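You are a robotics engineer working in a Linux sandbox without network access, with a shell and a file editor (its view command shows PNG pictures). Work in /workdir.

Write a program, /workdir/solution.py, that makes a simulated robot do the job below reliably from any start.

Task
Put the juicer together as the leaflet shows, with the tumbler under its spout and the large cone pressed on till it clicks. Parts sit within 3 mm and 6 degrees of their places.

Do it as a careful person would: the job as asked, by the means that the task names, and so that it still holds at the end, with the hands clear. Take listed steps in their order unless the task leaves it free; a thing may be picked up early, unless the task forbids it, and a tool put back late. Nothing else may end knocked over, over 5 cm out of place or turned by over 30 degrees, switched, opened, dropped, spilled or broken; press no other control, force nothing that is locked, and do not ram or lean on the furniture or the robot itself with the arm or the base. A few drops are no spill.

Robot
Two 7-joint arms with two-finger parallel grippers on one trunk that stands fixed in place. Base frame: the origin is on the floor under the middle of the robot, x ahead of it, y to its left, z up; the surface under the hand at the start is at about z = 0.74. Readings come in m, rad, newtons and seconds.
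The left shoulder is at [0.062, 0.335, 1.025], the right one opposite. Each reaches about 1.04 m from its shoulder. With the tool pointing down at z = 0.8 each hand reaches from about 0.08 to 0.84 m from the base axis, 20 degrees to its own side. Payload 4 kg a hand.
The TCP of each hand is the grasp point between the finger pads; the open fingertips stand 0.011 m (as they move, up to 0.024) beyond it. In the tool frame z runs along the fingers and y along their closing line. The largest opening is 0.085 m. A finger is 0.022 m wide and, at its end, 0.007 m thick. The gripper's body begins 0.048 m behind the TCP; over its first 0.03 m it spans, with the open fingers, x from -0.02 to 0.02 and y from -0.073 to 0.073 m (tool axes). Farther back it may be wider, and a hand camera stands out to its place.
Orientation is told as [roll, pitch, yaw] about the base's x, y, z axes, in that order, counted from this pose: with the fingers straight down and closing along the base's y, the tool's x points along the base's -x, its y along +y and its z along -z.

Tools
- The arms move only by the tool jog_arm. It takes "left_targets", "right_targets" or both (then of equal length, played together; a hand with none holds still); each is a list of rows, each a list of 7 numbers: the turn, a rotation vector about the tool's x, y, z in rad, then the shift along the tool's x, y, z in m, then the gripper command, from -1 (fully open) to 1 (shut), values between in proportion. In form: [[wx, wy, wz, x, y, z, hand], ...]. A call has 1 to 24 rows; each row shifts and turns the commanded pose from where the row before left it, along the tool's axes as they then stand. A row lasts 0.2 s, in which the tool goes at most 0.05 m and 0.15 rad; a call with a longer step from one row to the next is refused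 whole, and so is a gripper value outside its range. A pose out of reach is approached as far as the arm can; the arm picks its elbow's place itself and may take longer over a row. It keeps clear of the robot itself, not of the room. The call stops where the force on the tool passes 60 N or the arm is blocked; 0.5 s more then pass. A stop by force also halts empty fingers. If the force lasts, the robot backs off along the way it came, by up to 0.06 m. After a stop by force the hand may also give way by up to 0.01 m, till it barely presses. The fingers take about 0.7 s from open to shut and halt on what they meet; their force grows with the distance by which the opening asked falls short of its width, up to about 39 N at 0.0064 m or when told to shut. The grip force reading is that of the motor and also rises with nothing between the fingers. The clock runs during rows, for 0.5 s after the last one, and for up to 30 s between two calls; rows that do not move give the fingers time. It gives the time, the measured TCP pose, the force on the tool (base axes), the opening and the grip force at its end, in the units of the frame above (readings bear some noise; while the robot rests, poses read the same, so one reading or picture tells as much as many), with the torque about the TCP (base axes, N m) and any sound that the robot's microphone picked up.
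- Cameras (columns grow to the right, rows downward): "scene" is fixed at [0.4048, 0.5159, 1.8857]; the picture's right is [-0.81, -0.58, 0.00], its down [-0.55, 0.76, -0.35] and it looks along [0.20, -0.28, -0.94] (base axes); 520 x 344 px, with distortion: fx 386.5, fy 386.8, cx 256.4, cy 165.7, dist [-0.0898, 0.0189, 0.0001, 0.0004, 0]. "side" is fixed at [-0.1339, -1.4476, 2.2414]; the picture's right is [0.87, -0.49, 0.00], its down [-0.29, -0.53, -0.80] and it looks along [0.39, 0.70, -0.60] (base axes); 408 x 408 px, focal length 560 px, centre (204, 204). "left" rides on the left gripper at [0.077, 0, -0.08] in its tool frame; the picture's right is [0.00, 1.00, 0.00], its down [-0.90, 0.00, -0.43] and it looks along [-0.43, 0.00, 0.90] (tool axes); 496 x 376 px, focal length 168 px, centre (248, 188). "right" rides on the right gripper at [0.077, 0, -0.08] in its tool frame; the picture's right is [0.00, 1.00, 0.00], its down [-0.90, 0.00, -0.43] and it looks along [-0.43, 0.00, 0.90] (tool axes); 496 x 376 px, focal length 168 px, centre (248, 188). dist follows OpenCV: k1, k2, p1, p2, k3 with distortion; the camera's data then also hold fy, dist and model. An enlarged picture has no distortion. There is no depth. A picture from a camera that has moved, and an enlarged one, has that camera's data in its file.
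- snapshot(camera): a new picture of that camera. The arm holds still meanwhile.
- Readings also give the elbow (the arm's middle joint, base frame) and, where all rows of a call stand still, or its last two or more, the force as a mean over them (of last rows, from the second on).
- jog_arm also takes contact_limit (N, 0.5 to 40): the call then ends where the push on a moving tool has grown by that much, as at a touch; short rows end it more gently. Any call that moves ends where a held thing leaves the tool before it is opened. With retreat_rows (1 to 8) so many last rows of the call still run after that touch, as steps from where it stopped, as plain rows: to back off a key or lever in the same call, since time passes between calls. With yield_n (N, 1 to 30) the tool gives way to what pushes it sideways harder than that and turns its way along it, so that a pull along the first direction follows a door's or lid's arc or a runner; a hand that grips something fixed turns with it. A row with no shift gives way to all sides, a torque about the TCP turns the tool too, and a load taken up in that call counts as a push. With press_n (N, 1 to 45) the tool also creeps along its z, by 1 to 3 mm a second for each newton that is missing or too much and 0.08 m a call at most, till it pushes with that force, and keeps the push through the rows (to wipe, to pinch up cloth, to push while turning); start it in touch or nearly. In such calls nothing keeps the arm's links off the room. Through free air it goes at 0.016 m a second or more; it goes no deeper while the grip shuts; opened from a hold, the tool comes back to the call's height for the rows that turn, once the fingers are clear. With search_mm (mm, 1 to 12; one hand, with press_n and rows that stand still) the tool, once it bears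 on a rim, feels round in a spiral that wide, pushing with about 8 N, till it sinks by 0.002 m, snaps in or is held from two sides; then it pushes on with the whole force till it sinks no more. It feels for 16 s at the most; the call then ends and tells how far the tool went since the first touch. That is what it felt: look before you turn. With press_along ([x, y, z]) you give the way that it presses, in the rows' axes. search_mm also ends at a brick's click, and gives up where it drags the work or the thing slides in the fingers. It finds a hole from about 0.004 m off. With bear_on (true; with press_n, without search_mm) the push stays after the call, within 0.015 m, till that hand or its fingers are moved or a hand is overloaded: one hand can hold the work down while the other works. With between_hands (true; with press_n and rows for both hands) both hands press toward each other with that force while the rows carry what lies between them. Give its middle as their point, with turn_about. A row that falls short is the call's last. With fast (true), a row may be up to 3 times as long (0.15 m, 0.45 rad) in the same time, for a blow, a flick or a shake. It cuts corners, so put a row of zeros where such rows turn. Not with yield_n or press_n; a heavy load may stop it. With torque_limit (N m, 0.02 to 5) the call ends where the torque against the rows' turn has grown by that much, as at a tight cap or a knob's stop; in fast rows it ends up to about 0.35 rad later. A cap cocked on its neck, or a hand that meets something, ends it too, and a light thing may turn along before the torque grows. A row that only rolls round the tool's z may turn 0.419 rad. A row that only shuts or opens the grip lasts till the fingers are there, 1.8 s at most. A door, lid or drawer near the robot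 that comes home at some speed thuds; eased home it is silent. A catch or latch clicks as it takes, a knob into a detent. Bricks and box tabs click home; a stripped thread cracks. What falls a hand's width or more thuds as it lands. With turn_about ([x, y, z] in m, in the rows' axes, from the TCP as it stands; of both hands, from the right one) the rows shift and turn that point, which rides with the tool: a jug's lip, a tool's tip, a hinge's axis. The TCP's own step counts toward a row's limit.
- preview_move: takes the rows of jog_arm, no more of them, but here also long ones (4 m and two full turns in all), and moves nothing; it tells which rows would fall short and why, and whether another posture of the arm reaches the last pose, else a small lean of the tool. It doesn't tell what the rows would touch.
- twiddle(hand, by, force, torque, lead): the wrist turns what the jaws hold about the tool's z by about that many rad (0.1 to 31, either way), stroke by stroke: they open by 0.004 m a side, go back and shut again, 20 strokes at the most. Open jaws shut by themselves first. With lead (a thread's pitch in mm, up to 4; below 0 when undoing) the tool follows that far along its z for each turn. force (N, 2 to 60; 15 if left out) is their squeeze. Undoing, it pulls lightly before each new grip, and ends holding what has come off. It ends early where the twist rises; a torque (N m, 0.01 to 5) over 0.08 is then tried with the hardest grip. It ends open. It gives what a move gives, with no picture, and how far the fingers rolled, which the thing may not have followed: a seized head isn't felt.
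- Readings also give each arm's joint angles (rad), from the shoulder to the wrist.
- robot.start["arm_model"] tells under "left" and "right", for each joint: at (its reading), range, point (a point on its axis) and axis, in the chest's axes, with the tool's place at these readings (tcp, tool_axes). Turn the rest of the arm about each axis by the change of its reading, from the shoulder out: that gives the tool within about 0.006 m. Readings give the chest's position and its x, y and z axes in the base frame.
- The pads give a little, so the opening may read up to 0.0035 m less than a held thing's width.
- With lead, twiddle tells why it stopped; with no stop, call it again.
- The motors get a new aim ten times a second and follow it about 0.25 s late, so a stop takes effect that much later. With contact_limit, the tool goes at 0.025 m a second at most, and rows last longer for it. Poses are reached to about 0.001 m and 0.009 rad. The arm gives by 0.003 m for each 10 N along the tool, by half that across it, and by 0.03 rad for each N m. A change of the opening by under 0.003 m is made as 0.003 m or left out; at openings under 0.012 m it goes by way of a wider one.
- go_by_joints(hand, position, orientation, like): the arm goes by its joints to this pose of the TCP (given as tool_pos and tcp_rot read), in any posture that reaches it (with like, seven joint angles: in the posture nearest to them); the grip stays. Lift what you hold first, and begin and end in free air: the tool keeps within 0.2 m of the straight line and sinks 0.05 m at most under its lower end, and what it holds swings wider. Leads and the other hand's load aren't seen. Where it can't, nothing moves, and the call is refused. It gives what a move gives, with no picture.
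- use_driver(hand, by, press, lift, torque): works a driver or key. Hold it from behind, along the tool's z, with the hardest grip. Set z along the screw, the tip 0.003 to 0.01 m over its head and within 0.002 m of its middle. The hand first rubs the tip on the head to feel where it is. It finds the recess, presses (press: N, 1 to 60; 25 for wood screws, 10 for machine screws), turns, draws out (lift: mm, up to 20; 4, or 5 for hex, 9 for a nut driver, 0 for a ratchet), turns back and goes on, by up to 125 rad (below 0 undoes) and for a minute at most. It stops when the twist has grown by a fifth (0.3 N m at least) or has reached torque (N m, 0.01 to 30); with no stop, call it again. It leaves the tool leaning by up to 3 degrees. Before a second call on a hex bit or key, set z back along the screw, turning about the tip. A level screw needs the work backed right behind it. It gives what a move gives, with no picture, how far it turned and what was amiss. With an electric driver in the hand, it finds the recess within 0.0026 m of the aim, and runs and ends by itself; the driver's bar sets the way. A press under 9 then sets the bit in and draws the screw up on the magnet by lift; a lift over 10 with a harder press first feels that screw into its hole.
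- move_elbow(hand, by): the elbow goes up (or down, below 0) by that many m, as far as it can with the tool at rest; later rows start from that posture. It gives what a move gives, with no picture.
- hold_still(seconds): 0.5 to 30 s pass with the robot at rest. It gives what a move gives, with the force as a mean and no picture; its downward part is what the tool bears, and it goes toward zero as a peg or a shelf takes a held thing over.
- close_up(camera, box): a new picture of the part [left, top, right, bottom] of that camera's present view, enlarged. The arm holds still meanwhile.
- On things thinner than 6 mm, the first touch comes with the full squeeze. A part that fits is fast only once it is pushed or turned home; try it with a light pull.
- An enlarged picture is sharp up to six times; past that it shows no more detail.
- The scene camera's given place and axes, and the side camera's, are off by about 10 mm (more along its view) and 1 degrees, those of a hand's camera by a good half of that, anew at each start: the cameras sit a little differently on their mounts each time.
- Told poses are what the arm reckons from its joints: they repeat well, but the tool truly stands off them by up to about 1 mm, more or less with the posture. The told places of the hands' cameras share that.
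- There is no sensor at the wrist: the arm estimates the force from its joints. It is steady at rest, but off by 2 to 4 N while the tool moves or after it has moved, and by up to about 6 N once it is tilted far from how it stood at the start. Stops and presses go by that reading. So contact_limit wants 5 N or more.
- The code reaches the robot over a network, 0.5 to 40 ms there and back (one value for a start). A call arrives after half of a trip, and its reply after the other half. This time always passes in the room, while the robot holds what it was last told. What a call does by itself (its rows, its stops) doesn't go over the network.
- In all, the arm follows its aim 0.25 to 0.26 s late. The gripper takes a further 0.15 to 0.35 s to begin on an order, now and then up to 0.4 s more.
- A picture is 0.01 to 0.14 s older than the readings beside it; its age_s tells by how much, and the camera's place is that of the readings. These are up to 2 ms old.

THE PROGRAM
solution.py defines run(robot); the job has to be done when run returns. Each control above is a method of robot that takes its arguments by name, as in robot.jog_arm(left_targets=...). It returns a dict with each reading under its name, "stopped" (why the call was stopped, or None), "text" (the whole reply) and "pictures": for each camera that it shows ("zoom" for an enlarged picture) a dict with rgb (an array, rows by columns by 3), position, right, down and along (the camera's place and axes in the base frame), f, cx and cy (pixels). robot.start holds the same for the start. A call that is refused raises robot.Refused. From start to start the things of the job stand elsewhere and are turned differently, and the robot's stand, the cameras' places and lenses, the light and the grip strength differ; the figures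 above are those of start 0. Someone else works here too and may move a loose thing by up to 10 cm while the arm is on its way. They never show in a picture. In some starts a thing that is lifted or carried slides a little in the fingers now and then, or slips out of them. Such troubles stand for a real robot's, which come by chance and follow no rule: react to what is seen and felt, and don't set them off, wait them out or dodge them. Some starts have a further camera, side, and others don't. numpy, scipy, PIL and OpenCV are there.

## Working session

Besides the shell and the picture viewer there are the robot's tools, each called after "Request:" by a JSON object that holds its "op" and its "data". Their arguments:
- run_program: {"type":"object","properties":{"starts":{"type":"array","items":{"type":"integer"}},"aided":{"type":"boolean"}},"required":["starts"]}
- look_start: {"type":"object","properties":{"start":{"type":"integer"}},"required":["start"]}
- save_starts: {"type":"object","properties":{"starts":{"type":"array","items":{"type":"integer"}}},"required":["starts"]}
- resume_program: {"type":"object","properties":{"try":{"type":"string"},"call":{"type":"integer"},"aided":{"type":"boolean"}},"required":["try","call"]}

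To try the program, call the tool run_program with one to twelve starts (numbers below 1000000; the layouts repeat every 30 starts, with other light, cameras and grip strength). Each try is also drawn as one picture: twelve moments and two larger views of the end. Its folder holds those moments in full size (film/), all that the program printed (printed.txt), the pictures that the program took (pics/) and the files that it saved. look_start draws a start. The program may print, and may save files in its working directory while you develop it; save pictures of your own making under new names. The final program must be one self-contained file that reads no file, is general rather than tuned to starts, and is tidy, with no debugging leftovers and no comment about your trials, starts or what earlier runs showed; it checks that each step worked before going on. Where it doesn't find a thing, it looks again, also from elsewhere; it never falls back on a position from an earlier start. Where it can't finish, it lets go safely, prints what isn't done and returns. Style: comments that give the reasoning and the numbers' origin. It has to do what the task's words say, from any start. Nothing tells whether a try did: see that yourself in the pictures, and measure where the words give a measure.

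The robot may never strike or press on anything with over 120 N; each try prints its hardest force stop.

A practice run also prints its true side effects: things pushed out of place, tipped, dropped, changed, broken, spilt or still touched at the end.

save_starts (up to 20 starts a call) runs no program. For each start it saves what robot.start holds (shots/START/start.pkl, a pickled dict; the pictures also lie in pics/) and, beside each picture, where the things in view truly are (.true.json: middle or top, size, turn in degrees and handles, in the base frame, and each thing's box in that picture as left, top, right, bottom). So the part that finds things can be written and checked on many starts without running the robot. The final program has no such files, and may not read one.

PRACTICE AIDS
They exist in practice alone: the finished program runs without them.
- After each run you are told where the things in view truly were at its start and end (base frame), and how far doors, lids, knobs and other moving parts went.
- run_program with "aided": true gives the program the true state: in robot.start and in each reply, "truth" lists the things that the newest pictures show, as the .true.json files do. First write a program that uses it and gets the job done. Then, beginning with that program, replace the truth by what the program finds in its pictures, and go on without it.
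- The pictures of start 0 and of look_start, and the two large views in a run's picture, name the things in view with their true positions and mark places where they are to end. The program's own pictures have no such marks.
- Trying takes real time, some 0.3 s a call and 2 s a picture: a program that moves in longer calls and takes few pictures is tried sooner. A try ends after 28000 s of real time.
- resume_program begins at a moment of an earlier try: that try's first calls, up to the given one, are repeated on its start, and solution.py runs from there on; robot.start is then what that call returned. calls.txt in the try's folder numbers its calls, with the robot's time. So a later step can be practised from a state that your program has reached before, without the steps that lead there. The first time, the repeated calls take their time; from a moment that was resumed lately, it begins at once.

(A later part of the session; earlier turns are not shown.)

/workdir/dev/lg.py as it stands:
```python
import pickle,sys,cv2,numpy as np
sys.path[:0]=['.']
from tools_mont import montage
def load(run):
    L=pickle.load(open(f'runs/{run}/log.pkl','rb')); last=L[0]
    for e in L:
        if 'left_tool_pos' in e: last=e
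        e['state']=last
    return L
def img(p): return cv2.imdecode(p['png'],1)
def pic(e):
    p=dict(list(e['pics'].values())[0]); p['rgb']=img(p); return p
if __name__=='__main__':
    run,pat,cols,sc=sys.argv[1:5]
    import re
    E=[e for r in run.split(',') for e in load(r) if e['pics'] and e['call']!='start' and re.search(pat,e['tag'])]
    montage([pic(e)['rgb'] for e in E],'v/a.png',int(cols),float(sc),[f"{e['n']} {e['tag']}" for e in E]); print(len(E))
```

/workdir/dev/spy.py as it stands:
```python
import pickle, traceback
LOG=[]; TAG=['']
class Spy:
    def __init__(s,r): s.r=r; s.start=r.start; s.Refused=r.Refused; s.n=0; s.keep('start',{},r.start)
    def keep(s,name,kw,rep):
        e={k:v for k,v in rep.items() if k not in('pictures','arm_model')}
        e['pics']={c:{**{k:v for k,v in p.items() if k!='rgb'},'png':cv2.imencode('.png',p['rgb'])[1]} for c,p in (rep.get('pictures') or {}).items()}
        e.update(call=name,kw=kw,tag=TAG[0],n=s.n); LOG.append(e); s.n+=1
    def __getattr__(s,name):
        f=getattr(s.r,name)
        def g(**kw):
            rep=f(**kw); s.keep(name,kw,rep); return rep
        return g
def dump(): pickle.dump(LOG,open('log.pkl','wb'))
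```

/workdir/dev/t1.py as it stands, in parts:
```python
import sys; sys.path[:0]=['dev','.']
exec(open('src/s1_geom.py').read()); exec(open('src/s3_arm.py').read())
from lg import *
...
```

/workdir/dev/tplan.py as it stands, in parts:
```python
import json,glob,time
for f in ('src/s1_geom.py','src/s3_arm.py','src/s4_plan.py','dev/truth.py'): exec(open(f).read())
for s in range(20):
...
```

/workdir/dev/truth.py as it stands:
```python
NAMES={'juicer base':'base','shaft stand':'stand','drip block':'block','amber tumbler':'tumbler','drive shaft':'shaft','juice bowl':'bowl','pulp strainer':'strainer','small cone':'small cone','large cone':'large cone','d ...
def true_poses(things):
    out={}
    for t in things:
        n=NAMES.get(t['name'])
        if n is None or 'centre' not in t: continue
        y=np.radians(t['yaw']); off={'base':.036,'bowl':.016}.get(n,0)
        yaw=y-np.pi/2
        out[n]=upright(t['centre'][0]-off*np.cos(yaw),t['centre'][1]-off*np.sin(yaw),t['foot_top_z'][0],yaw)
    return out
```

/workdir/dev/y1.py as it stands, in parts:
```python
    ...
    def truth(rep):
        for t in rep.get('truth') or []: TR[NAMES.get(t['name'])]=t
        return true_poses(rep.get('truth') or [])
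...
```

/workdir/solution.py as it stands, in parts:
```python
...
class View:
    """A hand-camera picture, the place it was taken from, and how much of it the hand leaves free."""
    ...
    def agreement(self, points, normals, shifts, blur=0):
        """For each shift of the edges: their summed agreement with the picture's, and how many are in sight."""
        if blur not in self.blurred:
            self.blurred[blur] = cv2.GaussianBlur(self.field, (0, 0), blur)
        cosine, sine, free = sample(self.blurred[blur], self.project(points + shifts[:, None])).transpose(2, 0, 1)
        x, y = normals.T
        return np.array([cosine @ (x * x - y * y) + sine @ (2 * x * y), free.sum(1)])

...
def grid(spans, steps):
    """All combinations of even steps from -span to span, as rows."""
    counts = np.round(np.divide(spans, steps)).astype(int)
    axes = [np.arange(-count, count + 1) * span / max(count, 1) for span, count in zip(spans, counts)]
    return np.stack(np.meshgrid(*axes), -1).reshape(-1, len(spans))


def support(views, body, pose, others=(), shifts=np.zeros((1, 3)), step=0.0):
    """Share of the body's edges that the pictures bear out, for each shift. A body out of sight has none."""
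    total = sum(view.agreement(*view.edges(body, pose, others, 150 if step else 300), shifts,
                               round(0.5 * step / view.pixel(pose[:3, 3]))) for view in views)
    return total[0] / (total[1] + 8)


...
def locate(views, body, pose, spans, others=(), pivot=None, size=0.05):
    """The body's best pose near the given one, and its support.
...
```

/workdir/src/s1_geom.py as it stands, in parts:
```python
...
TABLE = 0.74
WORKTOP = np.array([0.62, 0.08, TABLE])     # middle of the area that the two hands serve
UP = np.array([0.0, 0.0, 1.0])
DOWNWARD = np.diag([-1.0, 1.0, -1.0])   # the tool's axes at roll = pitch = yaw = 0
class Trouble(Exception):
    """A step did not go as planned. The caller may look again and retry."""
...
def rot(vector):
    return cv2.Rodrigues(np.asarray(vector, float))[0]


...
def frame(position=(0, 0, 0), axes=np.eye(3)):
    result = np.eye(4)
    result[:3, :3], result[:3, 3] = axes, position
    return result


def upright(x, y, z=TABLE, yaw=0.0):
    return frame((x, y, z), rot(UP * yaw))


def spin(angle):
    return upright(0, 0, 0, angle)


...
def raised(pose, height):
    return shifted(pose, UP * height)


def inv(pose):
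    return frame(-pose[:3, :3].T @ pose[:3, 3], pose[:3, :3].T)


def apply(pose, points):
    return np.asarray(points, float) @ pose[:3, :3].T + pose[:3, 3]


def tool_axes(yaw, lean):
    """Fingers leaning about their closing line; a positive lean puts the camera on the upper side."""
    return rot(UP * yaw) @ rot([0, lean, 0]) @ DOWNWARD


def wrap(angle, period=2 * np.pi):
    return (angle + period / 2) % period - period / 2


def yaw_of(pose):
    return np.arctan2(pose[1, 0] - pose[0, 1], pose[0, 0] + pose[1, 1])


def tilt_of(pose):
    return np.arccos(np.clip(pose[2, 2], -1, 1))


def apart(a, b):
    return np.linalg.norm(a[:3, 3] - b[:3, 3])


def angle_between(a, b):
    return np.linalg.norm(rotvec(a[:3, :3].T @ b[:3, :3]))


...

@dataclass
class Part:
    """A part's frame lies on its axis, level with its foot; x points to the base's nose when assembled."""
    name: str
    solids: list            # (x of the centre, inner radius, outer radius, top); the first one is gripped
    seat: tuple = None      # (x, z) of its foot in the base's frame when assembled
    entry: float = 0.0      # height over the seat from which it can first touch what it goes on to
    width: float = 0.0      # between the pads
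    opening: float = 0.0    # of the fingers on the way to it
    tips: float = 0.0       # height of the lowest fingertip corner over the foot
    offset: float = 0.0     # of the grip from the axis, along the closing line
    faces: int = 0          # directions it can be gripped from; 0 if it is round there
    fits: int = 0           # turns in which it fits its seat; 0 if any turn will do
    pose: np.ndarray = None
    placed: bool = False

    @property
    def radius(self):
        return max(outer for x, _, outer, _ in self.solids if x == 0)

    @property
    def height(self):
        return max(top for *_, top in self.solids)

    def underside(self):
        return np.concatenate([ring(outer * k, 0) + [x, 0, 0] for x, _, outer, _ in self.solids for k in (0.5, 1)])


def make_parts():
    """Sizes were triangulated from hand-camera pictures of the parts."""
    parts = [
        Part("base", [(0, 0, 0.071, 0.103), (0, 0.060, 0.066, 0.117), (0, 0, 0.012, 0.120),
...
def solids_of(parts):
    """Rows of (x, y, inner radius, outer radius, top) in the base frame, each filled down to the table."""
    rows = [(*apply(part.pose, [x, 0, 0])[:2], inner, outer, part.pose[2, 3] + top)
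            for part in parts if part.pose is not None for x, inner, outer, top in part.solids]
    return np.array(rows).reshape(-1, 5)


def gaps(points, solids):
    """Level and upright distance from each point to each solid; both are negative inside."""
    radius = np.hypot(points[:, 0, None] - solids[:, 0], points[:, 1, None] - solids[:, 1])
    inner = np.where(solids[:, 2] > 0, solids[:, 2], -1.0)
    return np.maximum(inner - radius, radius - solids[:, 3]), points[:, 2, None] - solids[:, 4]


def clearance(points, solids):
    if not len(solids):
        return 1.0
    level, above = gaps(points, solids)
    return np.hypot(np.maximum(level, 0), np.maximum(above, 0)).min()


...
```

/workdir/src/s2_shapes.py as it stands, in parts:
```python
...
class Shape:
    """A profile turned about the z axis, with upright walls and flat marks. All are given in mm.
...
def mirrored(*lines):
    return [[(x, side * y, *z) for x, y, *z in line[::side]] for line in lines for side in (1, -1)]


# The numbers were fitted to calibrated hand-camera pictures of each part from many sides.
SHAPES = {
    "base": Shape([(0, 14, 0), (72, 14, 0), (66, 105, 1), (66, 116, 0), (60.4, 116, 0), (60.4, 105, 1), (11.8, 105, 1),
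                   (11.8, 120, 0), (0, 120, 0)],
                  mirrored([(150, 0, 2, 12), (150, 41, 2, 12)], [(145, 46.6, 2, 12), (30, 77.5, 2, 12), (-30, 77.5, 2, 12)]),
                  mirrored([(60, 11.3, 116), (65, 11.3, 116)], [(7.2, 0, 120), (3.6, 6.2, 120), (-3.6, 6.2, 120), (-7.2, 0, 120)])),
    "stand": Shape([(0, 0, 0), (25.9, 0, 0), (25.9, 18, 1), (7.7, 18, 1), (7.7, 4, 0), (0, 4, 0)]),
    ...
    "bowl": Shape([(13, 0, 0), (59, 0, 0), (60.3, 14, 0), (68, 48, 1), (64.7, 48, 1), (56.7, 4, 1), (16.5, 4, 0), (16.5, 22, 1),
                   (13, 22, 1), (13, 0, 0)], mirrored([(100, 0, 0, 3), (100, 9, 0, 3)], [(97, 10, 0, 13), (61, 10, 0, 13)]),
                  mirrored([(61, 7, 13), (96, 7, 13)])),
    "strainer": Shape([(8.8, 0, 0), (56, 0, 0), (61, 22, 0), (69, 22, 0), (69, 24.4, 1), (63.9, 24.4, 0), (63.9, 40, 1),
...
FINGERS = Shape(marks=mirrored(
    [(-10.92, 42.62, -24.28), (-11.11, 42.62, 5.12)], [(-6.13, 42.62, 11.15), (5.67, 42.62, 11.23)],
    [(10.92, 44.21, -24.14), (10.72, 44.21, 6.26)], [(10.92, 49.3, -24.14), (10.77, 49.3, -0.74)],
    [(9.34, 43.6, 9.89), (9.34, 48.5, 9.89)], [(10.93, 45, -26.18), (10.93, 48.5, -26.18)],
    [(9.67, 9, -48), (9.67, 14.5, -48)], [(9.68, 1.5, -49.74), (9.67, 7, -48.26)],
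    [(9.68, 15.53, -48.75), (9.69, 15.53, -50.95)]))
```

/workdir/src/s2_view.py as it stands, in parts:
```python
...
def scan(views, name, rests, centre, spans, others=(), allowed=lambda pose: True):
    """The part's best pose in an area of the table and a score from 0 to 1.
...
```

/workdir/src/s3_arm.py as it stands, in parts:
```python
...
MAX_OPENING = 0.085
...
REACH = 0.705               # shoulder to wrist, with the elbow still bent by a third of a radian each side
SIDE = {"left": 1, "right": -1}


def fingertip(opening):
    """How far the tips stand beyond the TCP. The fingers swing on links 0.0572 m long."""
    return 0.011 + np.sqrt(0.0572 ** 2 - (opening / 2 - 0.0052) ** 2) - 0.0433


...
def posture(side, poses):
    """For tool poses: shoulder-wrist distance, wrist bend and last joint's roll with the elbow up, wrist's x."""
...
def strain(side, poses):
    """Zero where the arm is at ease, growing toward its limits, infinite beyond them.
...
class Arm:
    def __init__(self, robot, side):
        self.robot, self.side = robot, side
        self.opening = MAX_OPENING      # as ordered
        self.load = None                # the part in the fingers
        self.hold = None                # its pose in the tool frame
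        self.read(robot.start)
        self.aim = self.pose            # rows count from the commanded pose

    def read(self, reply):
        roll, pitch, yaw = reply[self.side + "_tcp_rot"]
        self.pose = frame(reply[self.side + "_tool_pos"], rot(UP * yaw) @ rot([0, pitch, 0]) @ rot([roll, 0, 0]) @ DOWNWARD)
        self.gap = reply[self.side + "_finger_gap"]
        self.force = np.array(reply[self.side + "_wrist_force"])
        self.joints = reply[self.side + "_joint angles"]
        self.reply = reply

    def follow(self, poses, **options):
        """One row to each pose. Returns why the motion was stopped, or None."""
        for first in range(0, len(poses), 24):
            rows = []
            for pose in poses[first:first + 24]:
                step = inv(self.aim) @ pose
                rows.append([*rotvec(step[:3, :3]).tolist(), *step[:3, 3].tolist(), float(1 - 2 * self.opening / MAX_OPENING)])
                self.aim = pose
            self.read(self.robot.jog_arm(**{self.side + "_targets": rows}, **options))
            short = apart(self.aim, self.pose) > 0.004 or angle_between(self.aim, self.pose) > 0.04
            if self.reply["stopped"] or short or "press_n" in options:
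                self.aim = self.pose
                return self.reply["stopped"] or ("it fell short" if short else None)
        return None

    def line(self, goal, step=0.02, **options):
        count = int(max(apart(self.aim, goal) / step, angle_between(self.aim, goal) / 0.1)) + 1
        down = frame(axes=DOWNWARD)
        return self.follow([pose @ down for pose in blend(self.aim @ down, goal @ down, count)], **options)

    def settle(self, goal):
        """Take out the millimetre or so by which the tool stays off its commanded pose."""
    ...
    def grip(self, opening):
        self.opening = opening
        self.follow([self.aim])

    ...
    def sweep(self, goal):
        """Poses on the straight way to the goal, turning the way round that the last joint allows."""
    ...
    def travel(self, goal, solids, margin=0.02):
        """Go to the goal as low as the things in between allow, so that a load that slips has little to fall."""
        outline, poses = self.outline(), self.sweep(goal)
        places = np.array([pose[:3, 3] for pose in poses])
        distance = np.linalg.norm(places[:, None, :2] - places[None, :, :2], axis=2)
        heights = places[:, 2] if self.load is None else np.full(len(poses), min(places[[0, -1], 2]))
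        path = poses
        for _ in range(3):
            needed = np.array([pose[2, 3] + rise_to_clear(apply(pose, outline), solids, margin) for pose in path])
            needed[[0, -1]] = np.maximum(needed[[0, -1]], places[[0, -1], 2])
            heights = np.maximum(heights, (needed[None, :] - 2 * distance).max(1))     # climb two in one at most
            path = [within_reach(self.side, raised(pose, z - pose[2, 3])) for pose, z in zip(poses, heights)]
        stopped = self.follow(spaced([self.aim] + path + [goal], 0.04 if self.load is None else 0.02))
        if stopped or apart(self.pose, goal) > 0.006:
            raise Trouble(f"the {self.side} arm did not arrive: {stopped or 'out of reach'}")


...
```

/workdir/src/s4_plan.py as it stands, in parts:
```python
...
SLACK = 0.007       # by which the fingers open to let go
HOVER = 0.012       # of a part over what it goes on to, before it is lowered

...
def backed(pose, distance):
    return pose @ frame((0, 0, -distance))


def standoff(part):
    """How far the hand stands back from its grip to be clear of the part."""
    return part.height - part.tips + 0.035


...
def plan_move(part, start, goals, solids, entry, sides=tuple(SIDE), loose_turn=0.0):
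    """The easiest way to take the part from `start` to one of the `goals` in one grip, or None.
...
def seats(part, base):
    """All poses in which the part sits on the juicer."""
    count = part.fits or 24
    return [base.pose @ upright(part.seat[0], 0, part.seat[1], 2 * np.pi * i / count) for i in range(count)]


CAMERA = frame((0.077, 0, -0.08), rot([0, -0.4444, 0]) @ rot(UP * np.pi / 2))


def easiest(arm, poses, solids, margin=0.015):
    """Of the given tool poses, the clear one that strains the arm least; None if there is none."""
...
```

```bash
cd /workdir && python - <<'E'
import re
def sub(f,a,b,n=1):
    s=open(f).read(); assert a in s,(f,a); open(f,'w').write(s.replace(a,b,n))
sub('src/s1_geom.py','@dataclass\nclass Part','@dataclass(eq=False)\nclass Part')
sub('src/s1_geom.py','''    level, above = gaps(points, solids)
    return margin - min(points[:, 2].min() - TABLE, above[level < margin].min(initial=1.0))''',
'''    level, above = gaps(points, solids)
    return max(min(margin, SKIM) + TABLE - points[:, 2].min(), margin - above[level < margin].min(initial=1.0))''')
sub('src/s1_geom.py','''UP = np.array''','''SKIM = 0.008                                # a part carried this low over the table lands upright if it slips
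UP = np.array''')
sub('src/s2_shapes.py','''# The numbers were fitted''','''SPOUT = dict(walls=mirrored([(100, 0, 0, 3), (100, 9, 0, 3)], [(97, 10, 0, 13), (61, 10, 0, 13)]),
             marks=mirrored([(61, 7, 13), (96, 7, 13)]))

# The numbers were fitted''')
sub('src/s2_shapes.py','''(13, 22, 1), (13, 0, 0)], mirrored([(100, 0, 0, 3), (100, 9, 0, 3)], [(97, 10, 0, 13), (61, 10, 0, 13)]),
                  mirrored([(61, 7, 13), (96, 7, 13)])),''','''(13, 22, 1), (13, 0, 0)], **SPOUT),''')
sub('src/s3_arm.py','''        self.read(robot.start)
''','''        self.mount = CAMERA             # the camera's pose in the tool frame
        self.sounds = []
        self.read(robot.start)
''')
sub('src/s3_arm.py','''        self.reply = reply
''','''        self.sounds.append(str(reply.get("heard")))
        self.reply = reply

    def picture(self, box):
        return self.robot.close_up(camera=self.side, box=[int(edge) for edge in box])["pictures"]["zoom"]

    def look(self, point=None, radius=None):
        """A view of the ball round the point, or of all that the camera sees."""
        centre = half = MIDDLE
        if point is not None:
            local = apply(inv(self.pose @ self.mount), point)
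            half = MIDDLE * np.clip(FOCAL * radius / local[2] / MIDDLE[1], 1 / 6, 1)
            centre = np.clip(MIDDLE + FOCAL * local[:2] / local[2], half, 2 * MIDDLE - half)
        return View(self.picture([*(centre - half), *(centre + half)]), self.pose, self.mount, self.gap)
''')
sub('src/s3_arm.py','''            short = apart(self.aim, self.pose) > 0.004 or angle_between(self.aim, self.pose) > 0.04
''','''            if self.load and ("left the tool" in str(self.reply["stopped"]) or self.gap < 0.5 * self.load.width):
                self.aim, self.load.pose, self.load = self.pose, self.pose @ self.hold, None
                raise Trouble("it slipped out of the fingers")
            short = apart(self.aim, self.pose) > 0.004 or angle_between(self.aim, self.pose) > 0.04
''')
sub('src/s3_arm.py','''SIDE = {"left": 1, "right": -1}
''','''SIDE = {"left": 1, "right": -1}
CAMERA = frame((0.077, 0, -0.08), rot([0, -0.4444, 0]) @ rot(UP * np.pi / 2))   # on either hand, by the data sheet
FOCAL, MIDDLE = 168.5, np.array([248, 188])
''')
sub('src/s4_plan.py','''CAMERA = frame((0.077, 0, -0.08), rot([0, -0.4444, 0]) @ rot(UP * np.pi / 2))


''','')
sub('src/s4_plan.py','HOVER = 0.012 ','HOVER = 0.015 ')
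E
cat > src/s5_job.py <<'E'


# ---------------------------------------------------------------- knowing where things are

SURE = 0.4          # support from which a fit is believed; a wrong place stays under 0.3
BY_SIZE = ("base", "cover", "bowl", "strainer", "tumbler", "large cone", "small cone", "stand", "block")


class Workplace:
    """The parts as last seen, and the arms that look at them."""

    def __init__(self, robot):
        self.arms = {side: Arm(robot, side) for side in SIDE}
        self.parts = make_parts()
        self.base, self.stand = self.parts["base"], self.parts["stand"]
        self.seen_by = None     # the arm whose camera measured the juicer last

    def group(self, part):
        """The parts that move as one with this one."""
        return [other for other in self.parts.values() if other is part or (other.placed and part is self.base)]

    def body(self, part):
        return [(SHAPES[other.name], inv(part.pose) @ other.pose) for other in self.group(part)]

    def others(self, part):
        return [other for other in self.parts.values() if other.pose is not None and other not in self.group(part)]

    def shapes(self, part):
        return [(SHAPES[other.name], other.pose) for other in self.others(part)]

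    def solids(self, without=None):
        return solids_of(part for part in self.parts.values() if part is not without)

    def update(self, part, pose):
        for other in self.group(part):
            if other is not part:
                other.pose = pose @ inv(part.pose) @ other.pose
        part.pose = pose

    def on_juicer(self, part):
        return part is not self.base and part.pose[2, 3] > TABLE + 0.008 and apart(part.pose, self.base.pose) < 0.22

    def park(self, arm):
        """Out to the arm's own side, in a posture with the elbow up and every joint mid-range."""
        place, yaw = [0.48, 0.5 * SIDE[arm.side], 1.08], float(wrap(np.pi + 0.37 * SIDE[arm.side]))
        if apart(arm.pose, frame(place)) > 0.01:
            arm.travel(frame(place, tool_axes(yaw, 0)), self.solids(), 0.03)
            if arm.joints[1] < 0.1 or abs(arm.joints[2]) > 0.9:
                arm.read(arm.robot.go_by_joints(hand=arm.side, position=place, orientation=[0, 0, yaw],
                                                like=[-0.37, 0.4, 0, 1.3, 0, 1.45, 0]))
                arm.aim = arm.pose

    def go(self, arm, goal, margin=0.025):
        for other in self.arms.values():
            # The wrist flips over where a way passes through its straight position.
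            if other is not arm or (not arm.load and posture(arm.side, np.array(arm.sweep(goal)))[1].min() < 0.5):
                self.park(other)
        arm.travel(goal, self.solids(arm.load), margin)

    def survey_poses(self, arm, x=0.56):
        """A row of poses from the arm's side to the middle, high over the tallest thing, looking down."""
        side = SIDE[arm.side]
        return [frame((x, y * side + 0.03, 1.08), tool_axes(-side * np.pi / 2, 0.2)) for y in (0.45, 0.25, 0.05)]

    def calibrate(self, arm):
        """Find how the camera sits on its mount from where it sees the open fingers, against several backgrounds."""
        views = []
        for pose in self.survey_poses(arm):
            self.go(arm, pose)
            views.append(View(arm.picture([110, 170, 386, 376]), np.eye(4), CAMERA))
        error, share = locate(views, [(FINGERS, np.eye(4))], np.eye(4), [0.02] * 3 + [0.03] * 3, (), frame((0, 0, -0.02)), 0.03)
        if share < SURE:
            raise Trouble(f"the {arm.side} camera does not show its fingers")
        arm.mount = inv(error) @ CAMERA

    def survey(self, arm, x=0.56):
        views = []
        for pose in self.survey_poses(arm, x)[::-1]:
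            self.go(arm, pose)
            views.append(arm.look())
        return views

    def take_stock(self):
        """A first, rough place for every part. The big ones come first, since they hide the small."""
        views = []
        for arm in self.arms.values():
            self.calibrate(arm)
            views += self.survey(arm)
        for name in BY_SIZE:
            self.pick_out(self.parts[name], views, WORKTOP, [0.32, 0.56])

    def pick_out(self, part, views, centre, spans, refuted=()):
        """Set the part's pose to the likeliest in an area of the table, or to None."""
        taken = solids_of(self.others(part)) * [1, 1, 0, 1, 1]

        def allowed(pose):
            return (gaps(pose[None, :3, 3], taken)[0].min(initial=1) > 0.6 * part.radius
                    and all(apart(pose, wrong) > 0.015 for wrong in refuted))

        rests = [spin(k * np.pi / 6) for k in range(6 if part.faces else 1)]
        pose, score = scan(views, part.name, rests, centre, spans, self.shapes(part), allowed)
        self.update(part, pose if score > 0.2 else None)

    def viewpoints(self, target, distance, arms):
        """Arms and tool poses that show the target: from straight above first, then from ever lower."""
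        for slant in (0, 0.25, 0.5, 0.75):
            for heading in np.radians([0, 50, -50] if slant else [0]):
                direction = rot(UP * heading) @ [np.sin(slant), 0, -np.cos(slant)]
                for arm in arms:
                    pose = easiest(arm, viewpoints(target, direction, distance), self.solids(), 0.03)
                    if pose is not None and strain(arm.side, pose) < 0.7:
                        yield arm, pose
                        break

    def fit(self, view, part, stages, pivot=None):
        """Fit the part with ever more freedom. A freer fit is taken only if it is clearly better."""
        best, best_share = None, -1
        for spans in stages:
            pose, share = locate([view], self.body(part), part.pose, spans, self.shapes(part), pivot, max(part.radius, 0.04))
            if share > best_share + 0.08:
                best, best_share = pose, share
            if best_share > 0.85:
                break
        return best, best_share

    def measure(self, arm, part, reach=0.01, turn=0.0):
        """Correct the part's pose by an enlarged picture from where the arm is. False if it does not show there."""
        view = arm.look(part.middle, part.extent + reach)
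        if self.on_juicer(part):
            self.sight_juicer(arm, view if part.extent > 0.06 else None)
        stages = [[reach, reach, 0, 0, 0, turn]]
        if self.on_juicer(part):
            stages.append([reach, reach, 0.015, 0.15, 0.15, turn])
        pose, share = self.fit(view, part, stages)
        if part.name == "bowl" and turn:
            share = min(share, support([view], [(Shape(**SPOUT), np.eye(4))], pose, [(SHAPES["bowl"], pose)])[0])
        if share > SURE:
            self.update(part, pose)
        return share > SURE

    def sight_juicer(self, arm, view=None):
        """Correct the juicer's place if enough of it shows past the hand and what is in it."""
        view = view or arm.look(apply(self.base.pose, [0.03, 0, 0.1]), 0.11)
        if agreement([view], self.body(self.base), self.base.pose, self.shapes(self.base))[1, 0] > 60:
            pose, share = self.fit(view, self.base, [[0.004, 0.004, 0, 0, 0, 0.01]])
            if share > SURE:
                self.update(self.base, pose)

    def confirm(self, part, arms):
        """Look closely at the part's supposed place, from a second side if it does not show from the first."""
        turn = {"base": 0.15, "bowl": np.pi, "block": np.pi / 2, "shaft": np.pi / 6}.get(part.name, 0.0)
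        distance = 0.13 + part.height / 2 + part.extent / 2
        for _, (arm, pose) in zip(range(2), self.viewpoints(part.middle, distance, arms)):
            self.go(arm, pose)
            if self.measure(arm, part, 0.012, turn):
                self.seen_by = arm if part is self.base or self.on_juicer(part) else self.seen_by
                return True
        return False

    def look_round(self, centre, arms):
        """Wide views of the table round a point."""
        views = []
        for shift in ([0, 0, 0], [-0.08, 0.1, 0], [-0.08, -0.1, 0]):
            for _, (arm, pose) in zip(range(1), self.viewpoints(centre + shift, 0.33, arms)):
                self.go(arm, pose)
                views.append(arm.look())
        return views

    def examine(self, part, arms=None):
        """Make sure of the part's pose. If it is gone, search near by, then the whole table from new places."""
        if part.name == "shaft" and (part.pose is None or apart(part.pose, self.stand.pose) < 0.01):
            self.examine(self.stand)
            part.pose = raised(self.stand.pose, 0.004)
        refuted = []
        for attempt in range(4):
            if part.pose is not None:
                nearest = sorted(self.arms.values(), key=lambda arm: SIDE[arm.side] * (WORKTOP[1] - part.pose[1, 3]))
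                if self.confirm(part, arms or nearest):
                    return
                refuted.append(part.pose)
            if part.pose is not None and attempt == 0:
                centre = np.array([*part.pose[:2, 3], TABLE])
                self.pick_out(part, self.look_round(centre, nearest), centre, [0.16, 0.16])
            else:
                views = [view for arm in self.arms.values() for view in self.survey(arm, 0.44 + 0.06 * attempt)]
                self.pick_out(part, views, WORKTOP, [0.32, 0.56], refuted[1:])
        raise Trouble(f"the {part.name} is not to be found")
E
cat > src/s6_job.py <<'E'


# ---------------------------------------------------------------- the job

STEPS = ("block", "tumbler", "shaft", "bowl", "strainer", "small cone", "large cone", "cover")
HOME = 0.004        # height left over its seat at which a part counts as down

# Turns to try, in degrees, when a keyed part does not go down. The small cone's socket is hidden under it.
TURNS = {"block": (0, 3, -3), "shaft": (0, 8, -8), "bowl": (0, 2.5, -2.5, 5, -5), "small cone": (0, 10, -10, 20, -20, 30)}


class Job(Workplace):

    def misfit(self, part):
        """How far the part is from its seat, as a share of the 3 mm and 6 degrees allowed."""
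        local = inv(self.base.pose) @ part.pose
        turn = abs(wrap(yaw_of(local), 2 * np.pi / part.fits)) if part.name in ("block", "bowl") else 0.0
        return max(np.hypot(local[0, 3] - part.seat[0], local[1, 3]) / 0.003, abs(local[2, 3] - part.seat[1]) / 0.006,
                   max(turn, tilt_of(local)) / np.radians(6))

    def free_spots(self, part):
        """Bare places on the table that both hands reach, the nearest first."""
        spots = np.array([0.54, 0.05, TABLE]) + grid([0.12, 0.36, 0], 0.04)
        room = gaps(spots, self.solids(part) * [1, 1, 0, 1, 1])[0].min(1) - part.extent
        cost = np.linalg.norm(spots - part.pose[:3, 3], axis=1) - 3 * np.minimum(room, 0.06)
        return [spots[i] for i in np.argsort(cost) if room[i] > 0.02]

    def plan_to_seat(self, part, start):
        loose_turn = np.radians(max(TURNS.get(part.name, [0])))
        return plan_move(part, start, seats(part, self.base), self.solids(part), part.entry, loose_turn=loose_turn)

    def plan_relay(self, part):
        """A move to a place on the table from which the part can be taken to its seat."""
        for spot in self.free_spots(part):
            goals = [upright(*spot, k * np.pi / 6) for k in range(12)]
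            goals = [goal for goal in goals if (plan := self.plan_to_seat(part, goal)) and plan.cost < 3]
            plan = goals and plan_move(part, part.pose, goals, self.solids(part), 0.0)
            if plan:
                return plan
        raise Trouble("there is no room to take it")

    def check_hold(self, arm):
        """See how the part lies in the fingers now. Between the pads it can only slide in their plane."""
        part = arm.load
        part.pose = before = arm.pose @ arm.hold
        pivot = frame(apply(arm.pose, [0, 0, fingertip(part.width) - 0.008]), rot(UP * yaw_of(arm.pose @ frame(axes=DOWNWARD))))
        stages = [[0.003, 0.001, 0, 0, 0, 0], [0.012, 0.001, 0.025, 0.04, 0.25, 0.06 * (part.fits == 1)]]
        pose, share = self.fit(arm.look(part.middle, part.extent + 0.01), part, stages, pivot)
        if share > SURE:
            part.pose, arm.hold = pose, inv(arm.pose) @ pose
        return apart(before, part.pose) < 0.002 and angle_between(before, part.pose) < 0.03

    def take(self, arm, part, grasp):
        self.go(arm, backed(part.pose @ grasp, standoff(part)), 0.012)
        arm.grip(part.opening)
        # Someone may have moved the part while the hand was on its way.
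        if not self.measure(arm, part, 0.006):
            raise Trouble("it is no longer where it was")
        goal = part.pose @ grasp
        arm.line(backed(goal, 0.02))
        arm.settle(arm.aim)
        if arm.line(goal, 0.004, contact_limit=10) and apart(arm.pose, goal) > 0.003:
            raise Trouble("the fingers met something")
        if not self.measure(arm, part, 0.003):
            raise Trouble("it is not between the fingers")
        arm.grip(0.0)
        if abs(arm.gap - part.width) > 0.004:
            raise Trouble(f"the fingers closed to {arm.gap * 1000:.0f} mm on it")
        arm.load, arm.hold = part, inv(arm.pose) @ part.pose
        arm.hold[1, 3] = inv(grasp)[1, 3]      # closing centres the part between the pads
        arm.line(raised(arm.aim, SKIM if part.pose[2, 3] < TABLE + 0.002 else part.entry + HOVER), 0.006)
        self.check_hold(arm)

    def lower(self, arm, goal):
        """Down till the part touches. Returns the height that is left."""
        arm.line(raised(goal, -0.012) @ inv(arm.hold), 0.003, contact_limit=8)
        return (arm.pose @ arm.hold)[2, 3] - goal[2, 3]

    def work_in(self, arm, goal):
        """Lower the part into its seat. If it stops short, try other turns, then feel round for the way in."""
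        height = arm.load.entry + HOVER
        for search in (0, 4):
            for turn in np.radians(TURNS.get(arm.load.name, [0])):
                aim = goal @ spin(turn)
                arm.line(raised(aim, height) @ inv(arm.hold), 0.006)
                arm.settle(arm.aim)
                height = self.lower(arm, aim)
                if height > HOME and search:
                    arm.follow([arm.aim] * 3, press_n=10, search_mm=search, press_along=(-arm.pose[2, :3]).tolist())
                    height = (arm.pose @ arm.hold)[2, 3] - goal[2, 3]
                if height < -0.008:
                    raise Trouble("its seat is not under it")
                if height < HOME:
                    return
                height += 0.004
        raise Trouble("it does not go down")

    def release(self, arm):
        part, arm.load = arm.load, None
        part.pose = arm.pose @ arm.hold
        arm.grip(part.width + SLACK)
        arm.line(raised(arm.aim, 0.012), 0.006)
        arm.line(backed(arm.aim, standoff(part)), 0.015)
        arm.grip(MAX_OPENING)

    def seat(self, arm, seat):
        """Bring the held part to a pose in the base's frame and let go."""
        part = arm.load
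        self.go(arm, raised(self.base.pose @ seat, part.entry + HOVER) @ inv(arm.hold), HOVER)
        for _ in range(3):
            if self.check_hold(arm):
                break
            arm.line(raised(self.base.pose @ seat, part.entry + HOVER) @ inv(arm.hold), 0.006)
        self.sight_juicer(arm)
        self.work_in(arm, self.base.pose @ seat)
        self.release(arm)
        part.pose = self.base.pose @ upright(part.seat[0], 0, part.seat[1], yaw_of(inv(self.base.pose) @ part.pose))

    def set_down(self, arm, goal):
        """Stand the held part on the table."""
        part = arm.load
        self.go(arm, raised(goal, HOVER) @ inv(arm.hold), HOVER)
        self.check_hold(arm)
        arm.line(raised(goal, SKIM) @ inv(arm.hold), 0.006)
        self.lower(arm, goal)
        self.release(arm)
        part.pose = goal

    def back_off(self, arm, part, origin):
        """After a mishap: put the part back if it is still held, and get the empty hand clear."""
        arm.aim = arm.pose
        if arm.load:
            arm.line(raised(arm.aim, max(0.0, self.base.pose[2, 3] + part.seat[1] + part.entry + HOVER - (arm.pose @ arm.hold)[2, 3])
                            * (apart(arm.pose, self.base.pose) < 0.25)), 0.006)
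            self.set_down(arm, origin)
        elif arm.opening < MAX_OPENING:
            arm.grip(max(arm.opening, part.width + SLACK))
            arm.line(backed(arm.aim, standoff(part)), 0.015)
            arm.grip(MAX_OPENING)

    def install(self, part):
        """Look at the part and move it, until it is seen in its seat."""
        for attempt in range(8):
            self.examine(part)
            if self.misfit(part) < (0.7 if attempt < 4 else 1.0):
                part.placed = True
                return
            plan = self.plan_to_seat(part, part.pose)
            seat = plan and inv(self.base.pose) @ plan.goal
            plan = plan or self.plan_relay(part)
            arm, origin = self.arms[plan.side], part.pose
            try:
                if seat is not None and self.seen_by is not arm:
                    self.examine(self.base, [arm])
                self.take(arm, part, plan.grasp)
                if seat is None:
                    self.set_down(arm, plan.goal)
                else:
                    self.seat(arm, seat)
            except Trouble as trouble:
                print(f"{part.name}: {trouble}; trying again")
                self.back_off(arm, part, origin)
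        raise Trouble(f"the {part.name} does not stay in its seat")

    def click(self, cone):
        """Press on the cone's tip with shut fingers, harder step by step, till it snaps home."""
        tip = apply(cone.pose, [0, 0, cone.height])
        choices = []
        for lean in np.radians(np.arange(0, 31, 5)):
            for yaw in np.arange(24) * np.pi / 12:
                axes = tool_axes(yaw, lean)
                pose = frame(tip - axes @ [-min(lean * 0.015, 0.006), 0, fingertip(0)], axes)
                choices += [(strain(side, raised(pose, 0.02)) + (lean / 0.3) ** 2, side, pose) for side in SIDE]
        _, side, pose = min(choices, key=lambda choice: choice[0])
        arm = self.arms[side]
        self.go(arm, raised(pose, 0.04), 0.012)
        arm.grip(0.0)
        arm.line(raised(pose, 0.012))
        arm.settle(arm.aim)
        arm.sounds, unloaded = [], arm.force[2]
        arm.line(raised(pose, -0.008), 0.002, contact_limit=8)
        for depth in pose[2, 3] - arm.pose[2, 3] + np.arange(1, 13) * 0.002:
            if "snap" in " ".join(arm.sounds) or arm.force[2] - unloaded > 50:
                break
            arm.line(raised(pose, -depth))
        arm.aim = arm.pose
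        arm.line(raised(pose, 0.04), 0.01)
        arm.grip(MAX_OPENING)
        if "snap" not in " ".join(arm.sounds):
            raise Trouble("the large cone did not click")
        cone.pose = raised(cone.pose, -0.002)

    def run(self):
        self.take_stock()
        self.examine(self.base)
        for name in STEPS:
            self.install(self.parts[name])
            if name == "large cone":
                self.click(self.parts[name])


def run(robot):
    job = Job(robot)
    try:
        job.run()
    except (Trouble, robot.Refused) as trouble:
        print(f"Stopped: {trouble}. Not in place:", ", ".join(name for name in STEPS if not job.parts[name].placed))
    for arm in job.arms.values():
        job.park(arm)
E
python - <<'E'
def sub(f,a,b,n=1):
    s=open(f).read(); assert a in s,(f,a); open(f,'w').write(s.replace(a,b,n))
sub('/workdir/src/s1_geom.py','''    def underside(self):''','''    @property
    def middle(self):
        """Centre of a ball round the part, in the base frame."""
        return apply(self.pose, [(self.length - self.radius) / 2, 0, self.height / 2])

    @property
    def length(self):
        return max(x + outer for x, _, outer, _ in self.solids)

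    @property
    def extent(self):
        """Radius of that ball, roughly."""
        return max(self.length + self.radius, self.height) / 2

    def underside(self):''')
E
cat > dev/trace.py <<'E'


# ---- development tracer
import time as _time, functools as _ft
_TR=open('trace.txt','w'); _DEPTH=[0]; _JOB=[None]; _TRUE={}; _NOW=[0.0]
np.set_printoptions(precision=1,floatmode="fixed",suppress=True,linewidth=190)
def _say(*a): print(f'{len(LOG)-1:4} {_NOW[0]:6.1f}','  '*_DEPTH[0],*a,file=_TR,flush=True)
_keep=Spy.keep
def _keep2(s,name,kw,rep):
    _keep(s,name,kw,rep); _NOW[0]=rep.get('t',_NOW[0])
    if rep.get('pictures'):
        _TRUE.clear(); _TRUE.update({NAMES.get(t['name']):t for t in rep.get('truth') or []})
        if _JOB[0]: LOG[-1]['belief']={n:p.pose for n,p in _JOB[0].parts.items()}; LOG[-1]['mounts']={s:a.mount for s,a in _JOB[0].arms.items()}
    if rep.get('heard'): _say('HEARD',rep['heard'])
    st=rep.get('stopped')
    if st and 'as much as was asked' not in st: _say('STOP',st[:110])
Spy.keep=_keep2
def _err(part,pose=None):
    pose=part.pose if pose is None else pose
    if pose is None: return 'None'
    t=_TRUE.get(part.name); s=f'tilt {np.degrees(tilt_of(pose)):.1f}'
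    if not t: return s+f' at {pose[:3,3]*1e3}'
    T=true_poses([t])[part.name]; off={'base':.036,'bowl':.016}.get(part.name,0)
    d=(apply(pose,[off,0,part.height/2])-t['centre'])*1e3
    per={'base':360,'bowl':360,'block':180,'shaft':60,'small cone':60}.get(part.name)
    return s+f"/{t['tilt']} err {d}"+(f" yaw {wrap(np.degrees(yaw_of(pose)-yaw_of(T)),per):.1f}" if per else '')
def _rel(name):
    if name not in _TRUE or 'base' not in _TRUE: return ''
    T=true_poses([_TRUE[name],_TRUE['base']]); q=inv(T['base'])@T[name]
    return f"TRUE rel {q[:3,3]*1e3} yaw {np.degrees(yaw_of(q)):.0f} tilt {_TRUE[name]['tilt']}"
def _wrap(cls,name,before=None,after=None):
    f=getattr(cls,name)
    @_ft.wraps(f)
    def g(s,*a,**k):
        if isinstance(s,Workplace): _JOB[0]=s
        old=TAG[0]; p=next((x for x in a if isinstance(x,Part)),None) or next((x.load for x in a if isinstance(x,Arm) and x.load),None)
        TAG[0]=old+'/'+name+(':'+p.name if p else '')
        if before: _say(name,before(s,*a,**k)); _DEPTH[0]+=1
        try: r=f(s,*a,**k)
        except Trouble as x:
            if not getattr(x,'told',0): _say('TROUBLE in',name,x); x.told=1
            raise
        finally: TAG[0]=old; _DEPTH[0]-=bool(before)
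        if after: _say(name,after(r,s,*a,**k))
        return r
    setattr(cls,name,g)
def _plan(pl): return pl and f'{pl.side} cost {pl.cost:.1f} lean {np.degrees(np.arcsin(pl.grasp[2,0])):.0f} goal {pl.goal[:3,3]*1e3}'
exec(_HOOKS)
_run=run
def run(robot):
    robot=Spy(robot); t=_time.time()
    try: _run(robot)
    except Exception: traceback.print_exc(); _say(traceback.format_exc())
    _say('END real',round(_time.time()-t),'cpu',round(_time.process_time()))
    dump()
E
cat > dev/hooks.py <<'E'
_HOOKS='''
_wrap(Workplace,'calibrate'); _wrap(Workplace,'survey',lambda s,a,*x:a.side); _wrap(Workplace,'look_round',lambda s,*a:'')
_wrap(Workplace,'pick_out',None,lambda r,s,p,*a,**k:f'{p.name} {_err(p)}')
_wrap(Workplace,'fit',None,lambda r,s,v,p,*a:f'{TAG[0].split("/")[-1].split(":")[0]} {p.name} {r[1]:.2f} {_err(p,r[0])} moved {(r[0][:3,3]-p.pose[:3,3])*1e3}')
_wrap(Workplace,'measure'); _wrap(Workplace,'sight_juicer'); _wrap(Workplace,'confirm',None,None); _wrap(Job,'check_hold')
_wrap(Workplace,'examine',lambda s,p,*a:p.name)
_wrap(Job,'install',lambda s,p:'======== '+p.name)
_wrap(Job,'misfit',None,lambda r,s,p:f'{r:.2f} '+(_rel(p.name) if r<9 else ''))
_wrap(Job,'plan_relay',None,lambda r,*a:_plan(r))
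_wrap(Job,'take',lambda s,a,p,g:f'{a.side} lean {np.degrees(np.arcsin(g[2,0])):.0f}',lambda r,s,a,p,g:f'gap {a.gap*1e3:.1f}')
_wrap(Job,'seat',lambda s,a,*x:''); _wrap(Job,'set_down',lambda s,a,*x:''); _wrap(Job,'back_off',lambda s,a,*x:'')
_wrap(Job,'work_in',lambda s,a,*x:_rel(a.load.name),lambda r,s,a,g:f'{((a.pose@a.hold)[:3,3]-g[:3,3])*1e3}')
_wrap(Job,'lower',None,lambda r,s,a,g:f'{r*1e3:.1f} F {a.force}')
_wrap(Job,'click',lambda *a:'',lambda *a:'ok')
'''
E
cat > build.sh <<'E'
#!/bin/bash
cd /workdir
cat src/s[1-9]_*.py > solution.py
[ "$1" = dev ] && cat dev/truth.py dev/spy.py dev/hooks.py dev/trace.py >> solution.py
python -m py_compile solution.py && wc -l solution.py
E
chmod +x build.sh; ls src; ./build.sh dev
```

```text
s1_geom.py
s2_shapes.py
s2_view.py
s3_arm.py
s4_plan.py
s5_job.py
s6_job.py
1291 solution.py
```

Request:
{"op": "run_program", "data": {"starts": [2], "aided": true}}

```text
start 2: the program ran to its end; ended at 105 s after 58 calls; force stops 0; side effects: none; picture: runs/013_start2/film.png
truly, at the start (base frame, m): juicer base middle [0.671, 0.075, 0.8], turned -95.0 degrees; drip block middle [0.49, -0.015, 0.748], turned 29.0 degrees; amber tumbler middle [0.574, -0.263, 0.774], turned -75.0 degrees; drive shaft middle [0.468, -0.165, 0.777], turned -101.0 degrees; juice bowl middle [0.735, 0.264, 0.764], turned -118.0 degrees; pulp strainer middle [0.717, -0.096, 0.76], turned -93.0 degrees; small cone middle [0.412, 0.292, 0.764], turned -115.0 degrees; dust cover middle [0.747, 0.469, 0.78], turned -35.0 degrees; large cone middle [0.7, -0.254, 0.771], turned 33.0 degrees; shaft stand middle [0.468, -0.165, 0.749], turned -101.0 degrees
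truly, at the end (base frame, m): juicer base middle [0.671, 0.075, 0.8], turned -95.0 degrees; drip block middle [0.597, 0.08, 0.762], turned 85.0 degrees; amber tumbler middle [0.574, -0.263, 0.774], turned -75.0 degrees; drive shaft middle [0.468, -0.165, 0.777], turned -101.0 degrees; juice bowl middle [0.735, 0.264, 0.764], turned -118.0 degrees; pulp strainer middle [0.717, -0.096, 0.76], turned -93.0 degrees; small cone middle [0.412, 0.292, 0.764], turned -115.0 degrees; dust cover middle [0.747, 0.469, 0.78], turned -35.0 degrees; large cone middle [0.7, -0.254, 0.771], turned 33.0 degrees
Stopped: the right arm did not arrive: it fell short. Not in place: block, tumbler, shaft, bowl, strainer, small cone, large cone, cover
```

```bash
cd /workdir && cat runs/013_start2/trace.txt; cat > dev/calls.py <<'E'
exec(open('dev/env.py').read())
L=load(sys.argv[1])
for e in L[int(sys.argv[2]):int(sys.argv[3])+1]:
    kw=e['kw']; s=next((k[:-8] for k in kw if k.endswith('_targets')),kw.get('hand'))
    if not s: print(e['n'],e['call'],e['tag'][-50:]); continue
    rows=np.array(kw.get(s+'_targets',[[0]*7]))
    print(e['n'],e['t'],e['call'][:3],s[0],len(rows),'sum',rows[:,3:6].sum(0)*1e3,np.degrees(rows[:,:3].sum(0)),'pos',np.array(e[s+'_tool_pos'])*1e3,'rot',np.degrees(e[s+'_tcp_rot']),'F',np.array(e[s+'_wrist_force']),'gap',e[s+'_finger_gap'],{k:v for k,v in kw.items() if 'targ' not in k and k!='press_along'},(e['stopped'] or '')[:70],e.get('heard') or '', np.round(e[s+'_joint angles'],1) if len(sys.argv)>4 else '')
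E
python dev/calls.py 013_start2 50 58 j
```

```text
   9   20.5  survey left
  22   35.8  survey right
  28   41.4  pick_out base tilt 0.0/0 err [-0.1 -0.0  0.0] yaw 0.6
  28   41.4  pick_out cover tilt 0.0/0 err [-0.7 -0.1  0.0]
  28   41.4  pick_out bowl tilt 0.0/0 err [ 0.4 -0.3  0.0] yaw -0.1
  28   41.4  pick_out strainer tilt 0.0/0 err [1.3 0.1 0.0]
  28   41.4  pick_out tumbler tilt 0.0/0 err [ 1.9 -0.9  0.0]
  28   41.4  pick_out large cone tilt 0.0/0 err [-0.6 -0.3  0.0]
  28   41.4  pick_out small cone tilt 0.0/0 err [-0.9 -1.3  0.0] yaw 25.0
  28   41.4  pick_out stand tilt 0.0/0 err [-0.4 -0.0  0.0]
  28   41.4  pick_out block tilt 0.0/0 err [ 0.7 -0.3  0.0] yaw 0.1
  28   41.4  examine base
  30   66.4    fit measure base 0.81 tilt 0.0/0 err [-0.6  0.5  0.0] yaw 0.5 moved [-0.6  0.5  0.0]
  30   66.4  install ======== block
  30   66.4    examine block
  32   71.4      fit measure block 0.90 tilt 0.0/0 err [-0.5  0.2  0.0] yaw -0.2 moved [-1.2  0.5  0.0]
  32   71.4    misfit 47.96 
  32   71.4    take right lean -10
  35   75.3      fit measure block 0.91 tilt 0.0/0 err [-0.3  0.3  0.0] yaw -0.2 moved [0.2 0.1 0.0]
  41   80.1      fit measure block 0.92 tilt 0.0/0 err [-0.4  0.1  0.0] yaw -0.2 moved [-0.1 -0.2  0.0]
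  44   82.9      fit check_hold block 0.90 tilt 0.0/0 err [ 0.1  0.1 -0.3] yaw -0.2 moved [-0.0 -0.1  0.0]
  44   82.9    take gap 53.9
  44   82.9    seat 
  46   87.2      fit check_hold block 0.91 tilt 0.5/1 err [-0.5 -0.3 -0.3] yaw 0.1 moved [0.0 0.0 0.0]
  47   87.2      work_in TRUE rel [110.2   0.5  33.0] yaw 180 tilt 1
  52   92.8        lower -0.1 F [-2.1  2.1 -0.1]
  52   92.8      work_in [ 0.8  0.2 -0.1]
  56   97.7    examine block
  58  104.8      TROUBLE in confirm the right arm did not arrive: it fell short
  58  104.8  END real 137 cpu 24
50 89.5 jog r 1 sum [ 0.3 -0.0 -0.5] [-0.1  0.0  0.0] pos [594.7  81.7 802.3] rot [-0.4 -9.9 -4.3] F [-0.9  1.2 -0.4] gap 0.0539 {}   [ 0.4  1.1 -0.7  1.0  0.9  1.2  1.9]
51 90.2 jog r 1 sum [-0.6 -0.1  0.0] [-0.1  0.0  0.0] pos [595.7  81.1 802.7] rot [-0.4 -9.8 -4.3] F [-1.8  1.6  0.4] gap 0.0539 {}   [ 0.4  1.1 -0.7  1.0  0.9  1.2  1.9]
52 92.8 jog r 11 sum [ 5.5  0.2 31.5] [0.0 0.0 0.0] pos [596.1  81.8 782.3] rot [-0.4 -9.9 -4.3] F [-2.1  2.1 -0.1] gap 0.0539 {'contact_limit': 8} stopped in row 10 (right hand): the force on the tool changed by as mu  [ 0.4  1.2 -0.7  1.0  0.9  1.1  1.9]
53 93.9 jog r 1 sum [0.0 0.0 0.0] [0.0 0.0 0.0] pos [595.6  80.9 782.1] rot [  0.1 -10.0  -4.4] F [-0.5  2.9 -0.2] gap 0.0616 {}   [ 0.4  1.1 -0.7  1.0  0.9  1.1  1.9]
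54 95.1 jog r 3 sum [ -2.1  -0.1 -11.8] [-0.0 -0.0  0.0] pos [595.6  81.8 794.3] rot [  0.1 -10.0  -4.4] F [-0.5  2.1 -1.6] gap 0.0616 {}   [ 0.4  1.1 -0.7  1.0  0.9  1.1  1.9]
55 96.2 jog r 3 sum [  0.0   0.0 -44.5] [-0.0 -0.0  0.0] pos [588.0  82.3 838.0] rot [  0.2 -10.0  -4.4] F [-1.3  2.8 -2.0] gap 0.0616 {}   [ 0.4  1.1 -0.7  1.0  0.8  1.2  1.9]
56 97.7 jog r 1 sum [0.0 0.0 0.0] [0.0 0.0 0.0] pos [588.0  82.4 838.0] rot [-0.3 -9.9 -4.3] F [-1.3  3.5  0.2] gap 0.0851 {}   [ 0.4  1.1 -0.7  1.0  0.8  1.2  1.9]
57 103.1 jog r 24 sum [-329.3 -103.9 -198.0] [  5.5   1.2 159.4] pos [ 500.9 -390.7 1031.2] rot [   0.4    1.9 -163.4] F [-1.7  1.6  0.4] gap 0.0851 {}   [-0.3  0.3 -0.3  1.5  0.1  1.3  0.3]
58 104.8 jog r 6 sum [-20.9 108.8 -46.1] [ 0.1 -1.8 37.5] pos [ 479.9 -501.8 1076.4] rot [ -0.6  -0.2 158.8] F [-0.7  0.9 -0.1] gap 0.0851 {}   [-0.5  0.3 -0.1  1.3  0.0  1.5  0.0]
```

```bash
cd /workdir && cat > dev/sub.py <<'E'
def sub(f,a,b,n=1):
    f='/workdir/'+f
    s=open(f).read(); assert a in s,(f,a); open(f,'w').write(s.replace(a,b,n))
E
python - <<'E'
exec(open('/workdir/dev/sub.py').read())
sub('src/s3_arm.py','short = apart(self.aim, self.pose) > 0.004 or angle_between(self.aim, self.pose) > 0.04','short = apart(self.aim, self.pose) > 0.012 or angle_between(self.aim, self.pose) > 0.08')
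sub('src/s3_arm.py','''        if stopped or apart(self.pose, goal) > 0.006:
''','''        if not stopped and apart(self.pose, goal) > 0.002:      # still lagging behind its aim
            stopped = self.follow([goal])
        if stopped or apart(self.pose, goal) > 0.006:
''')
sub('src/s5_job.py','''                nearest = sorted(self.arms.values(), key=lambda arm: SIDE[arm.side] * (WORKTOP[1] - part.pose[1, 3]))
''','''                nearest = sorted(self.arms.values(), key=lambda arm: apart(arm.pose, part.pose))
''')
E
./build.sh dev
```

```text
1293 solution.py
```

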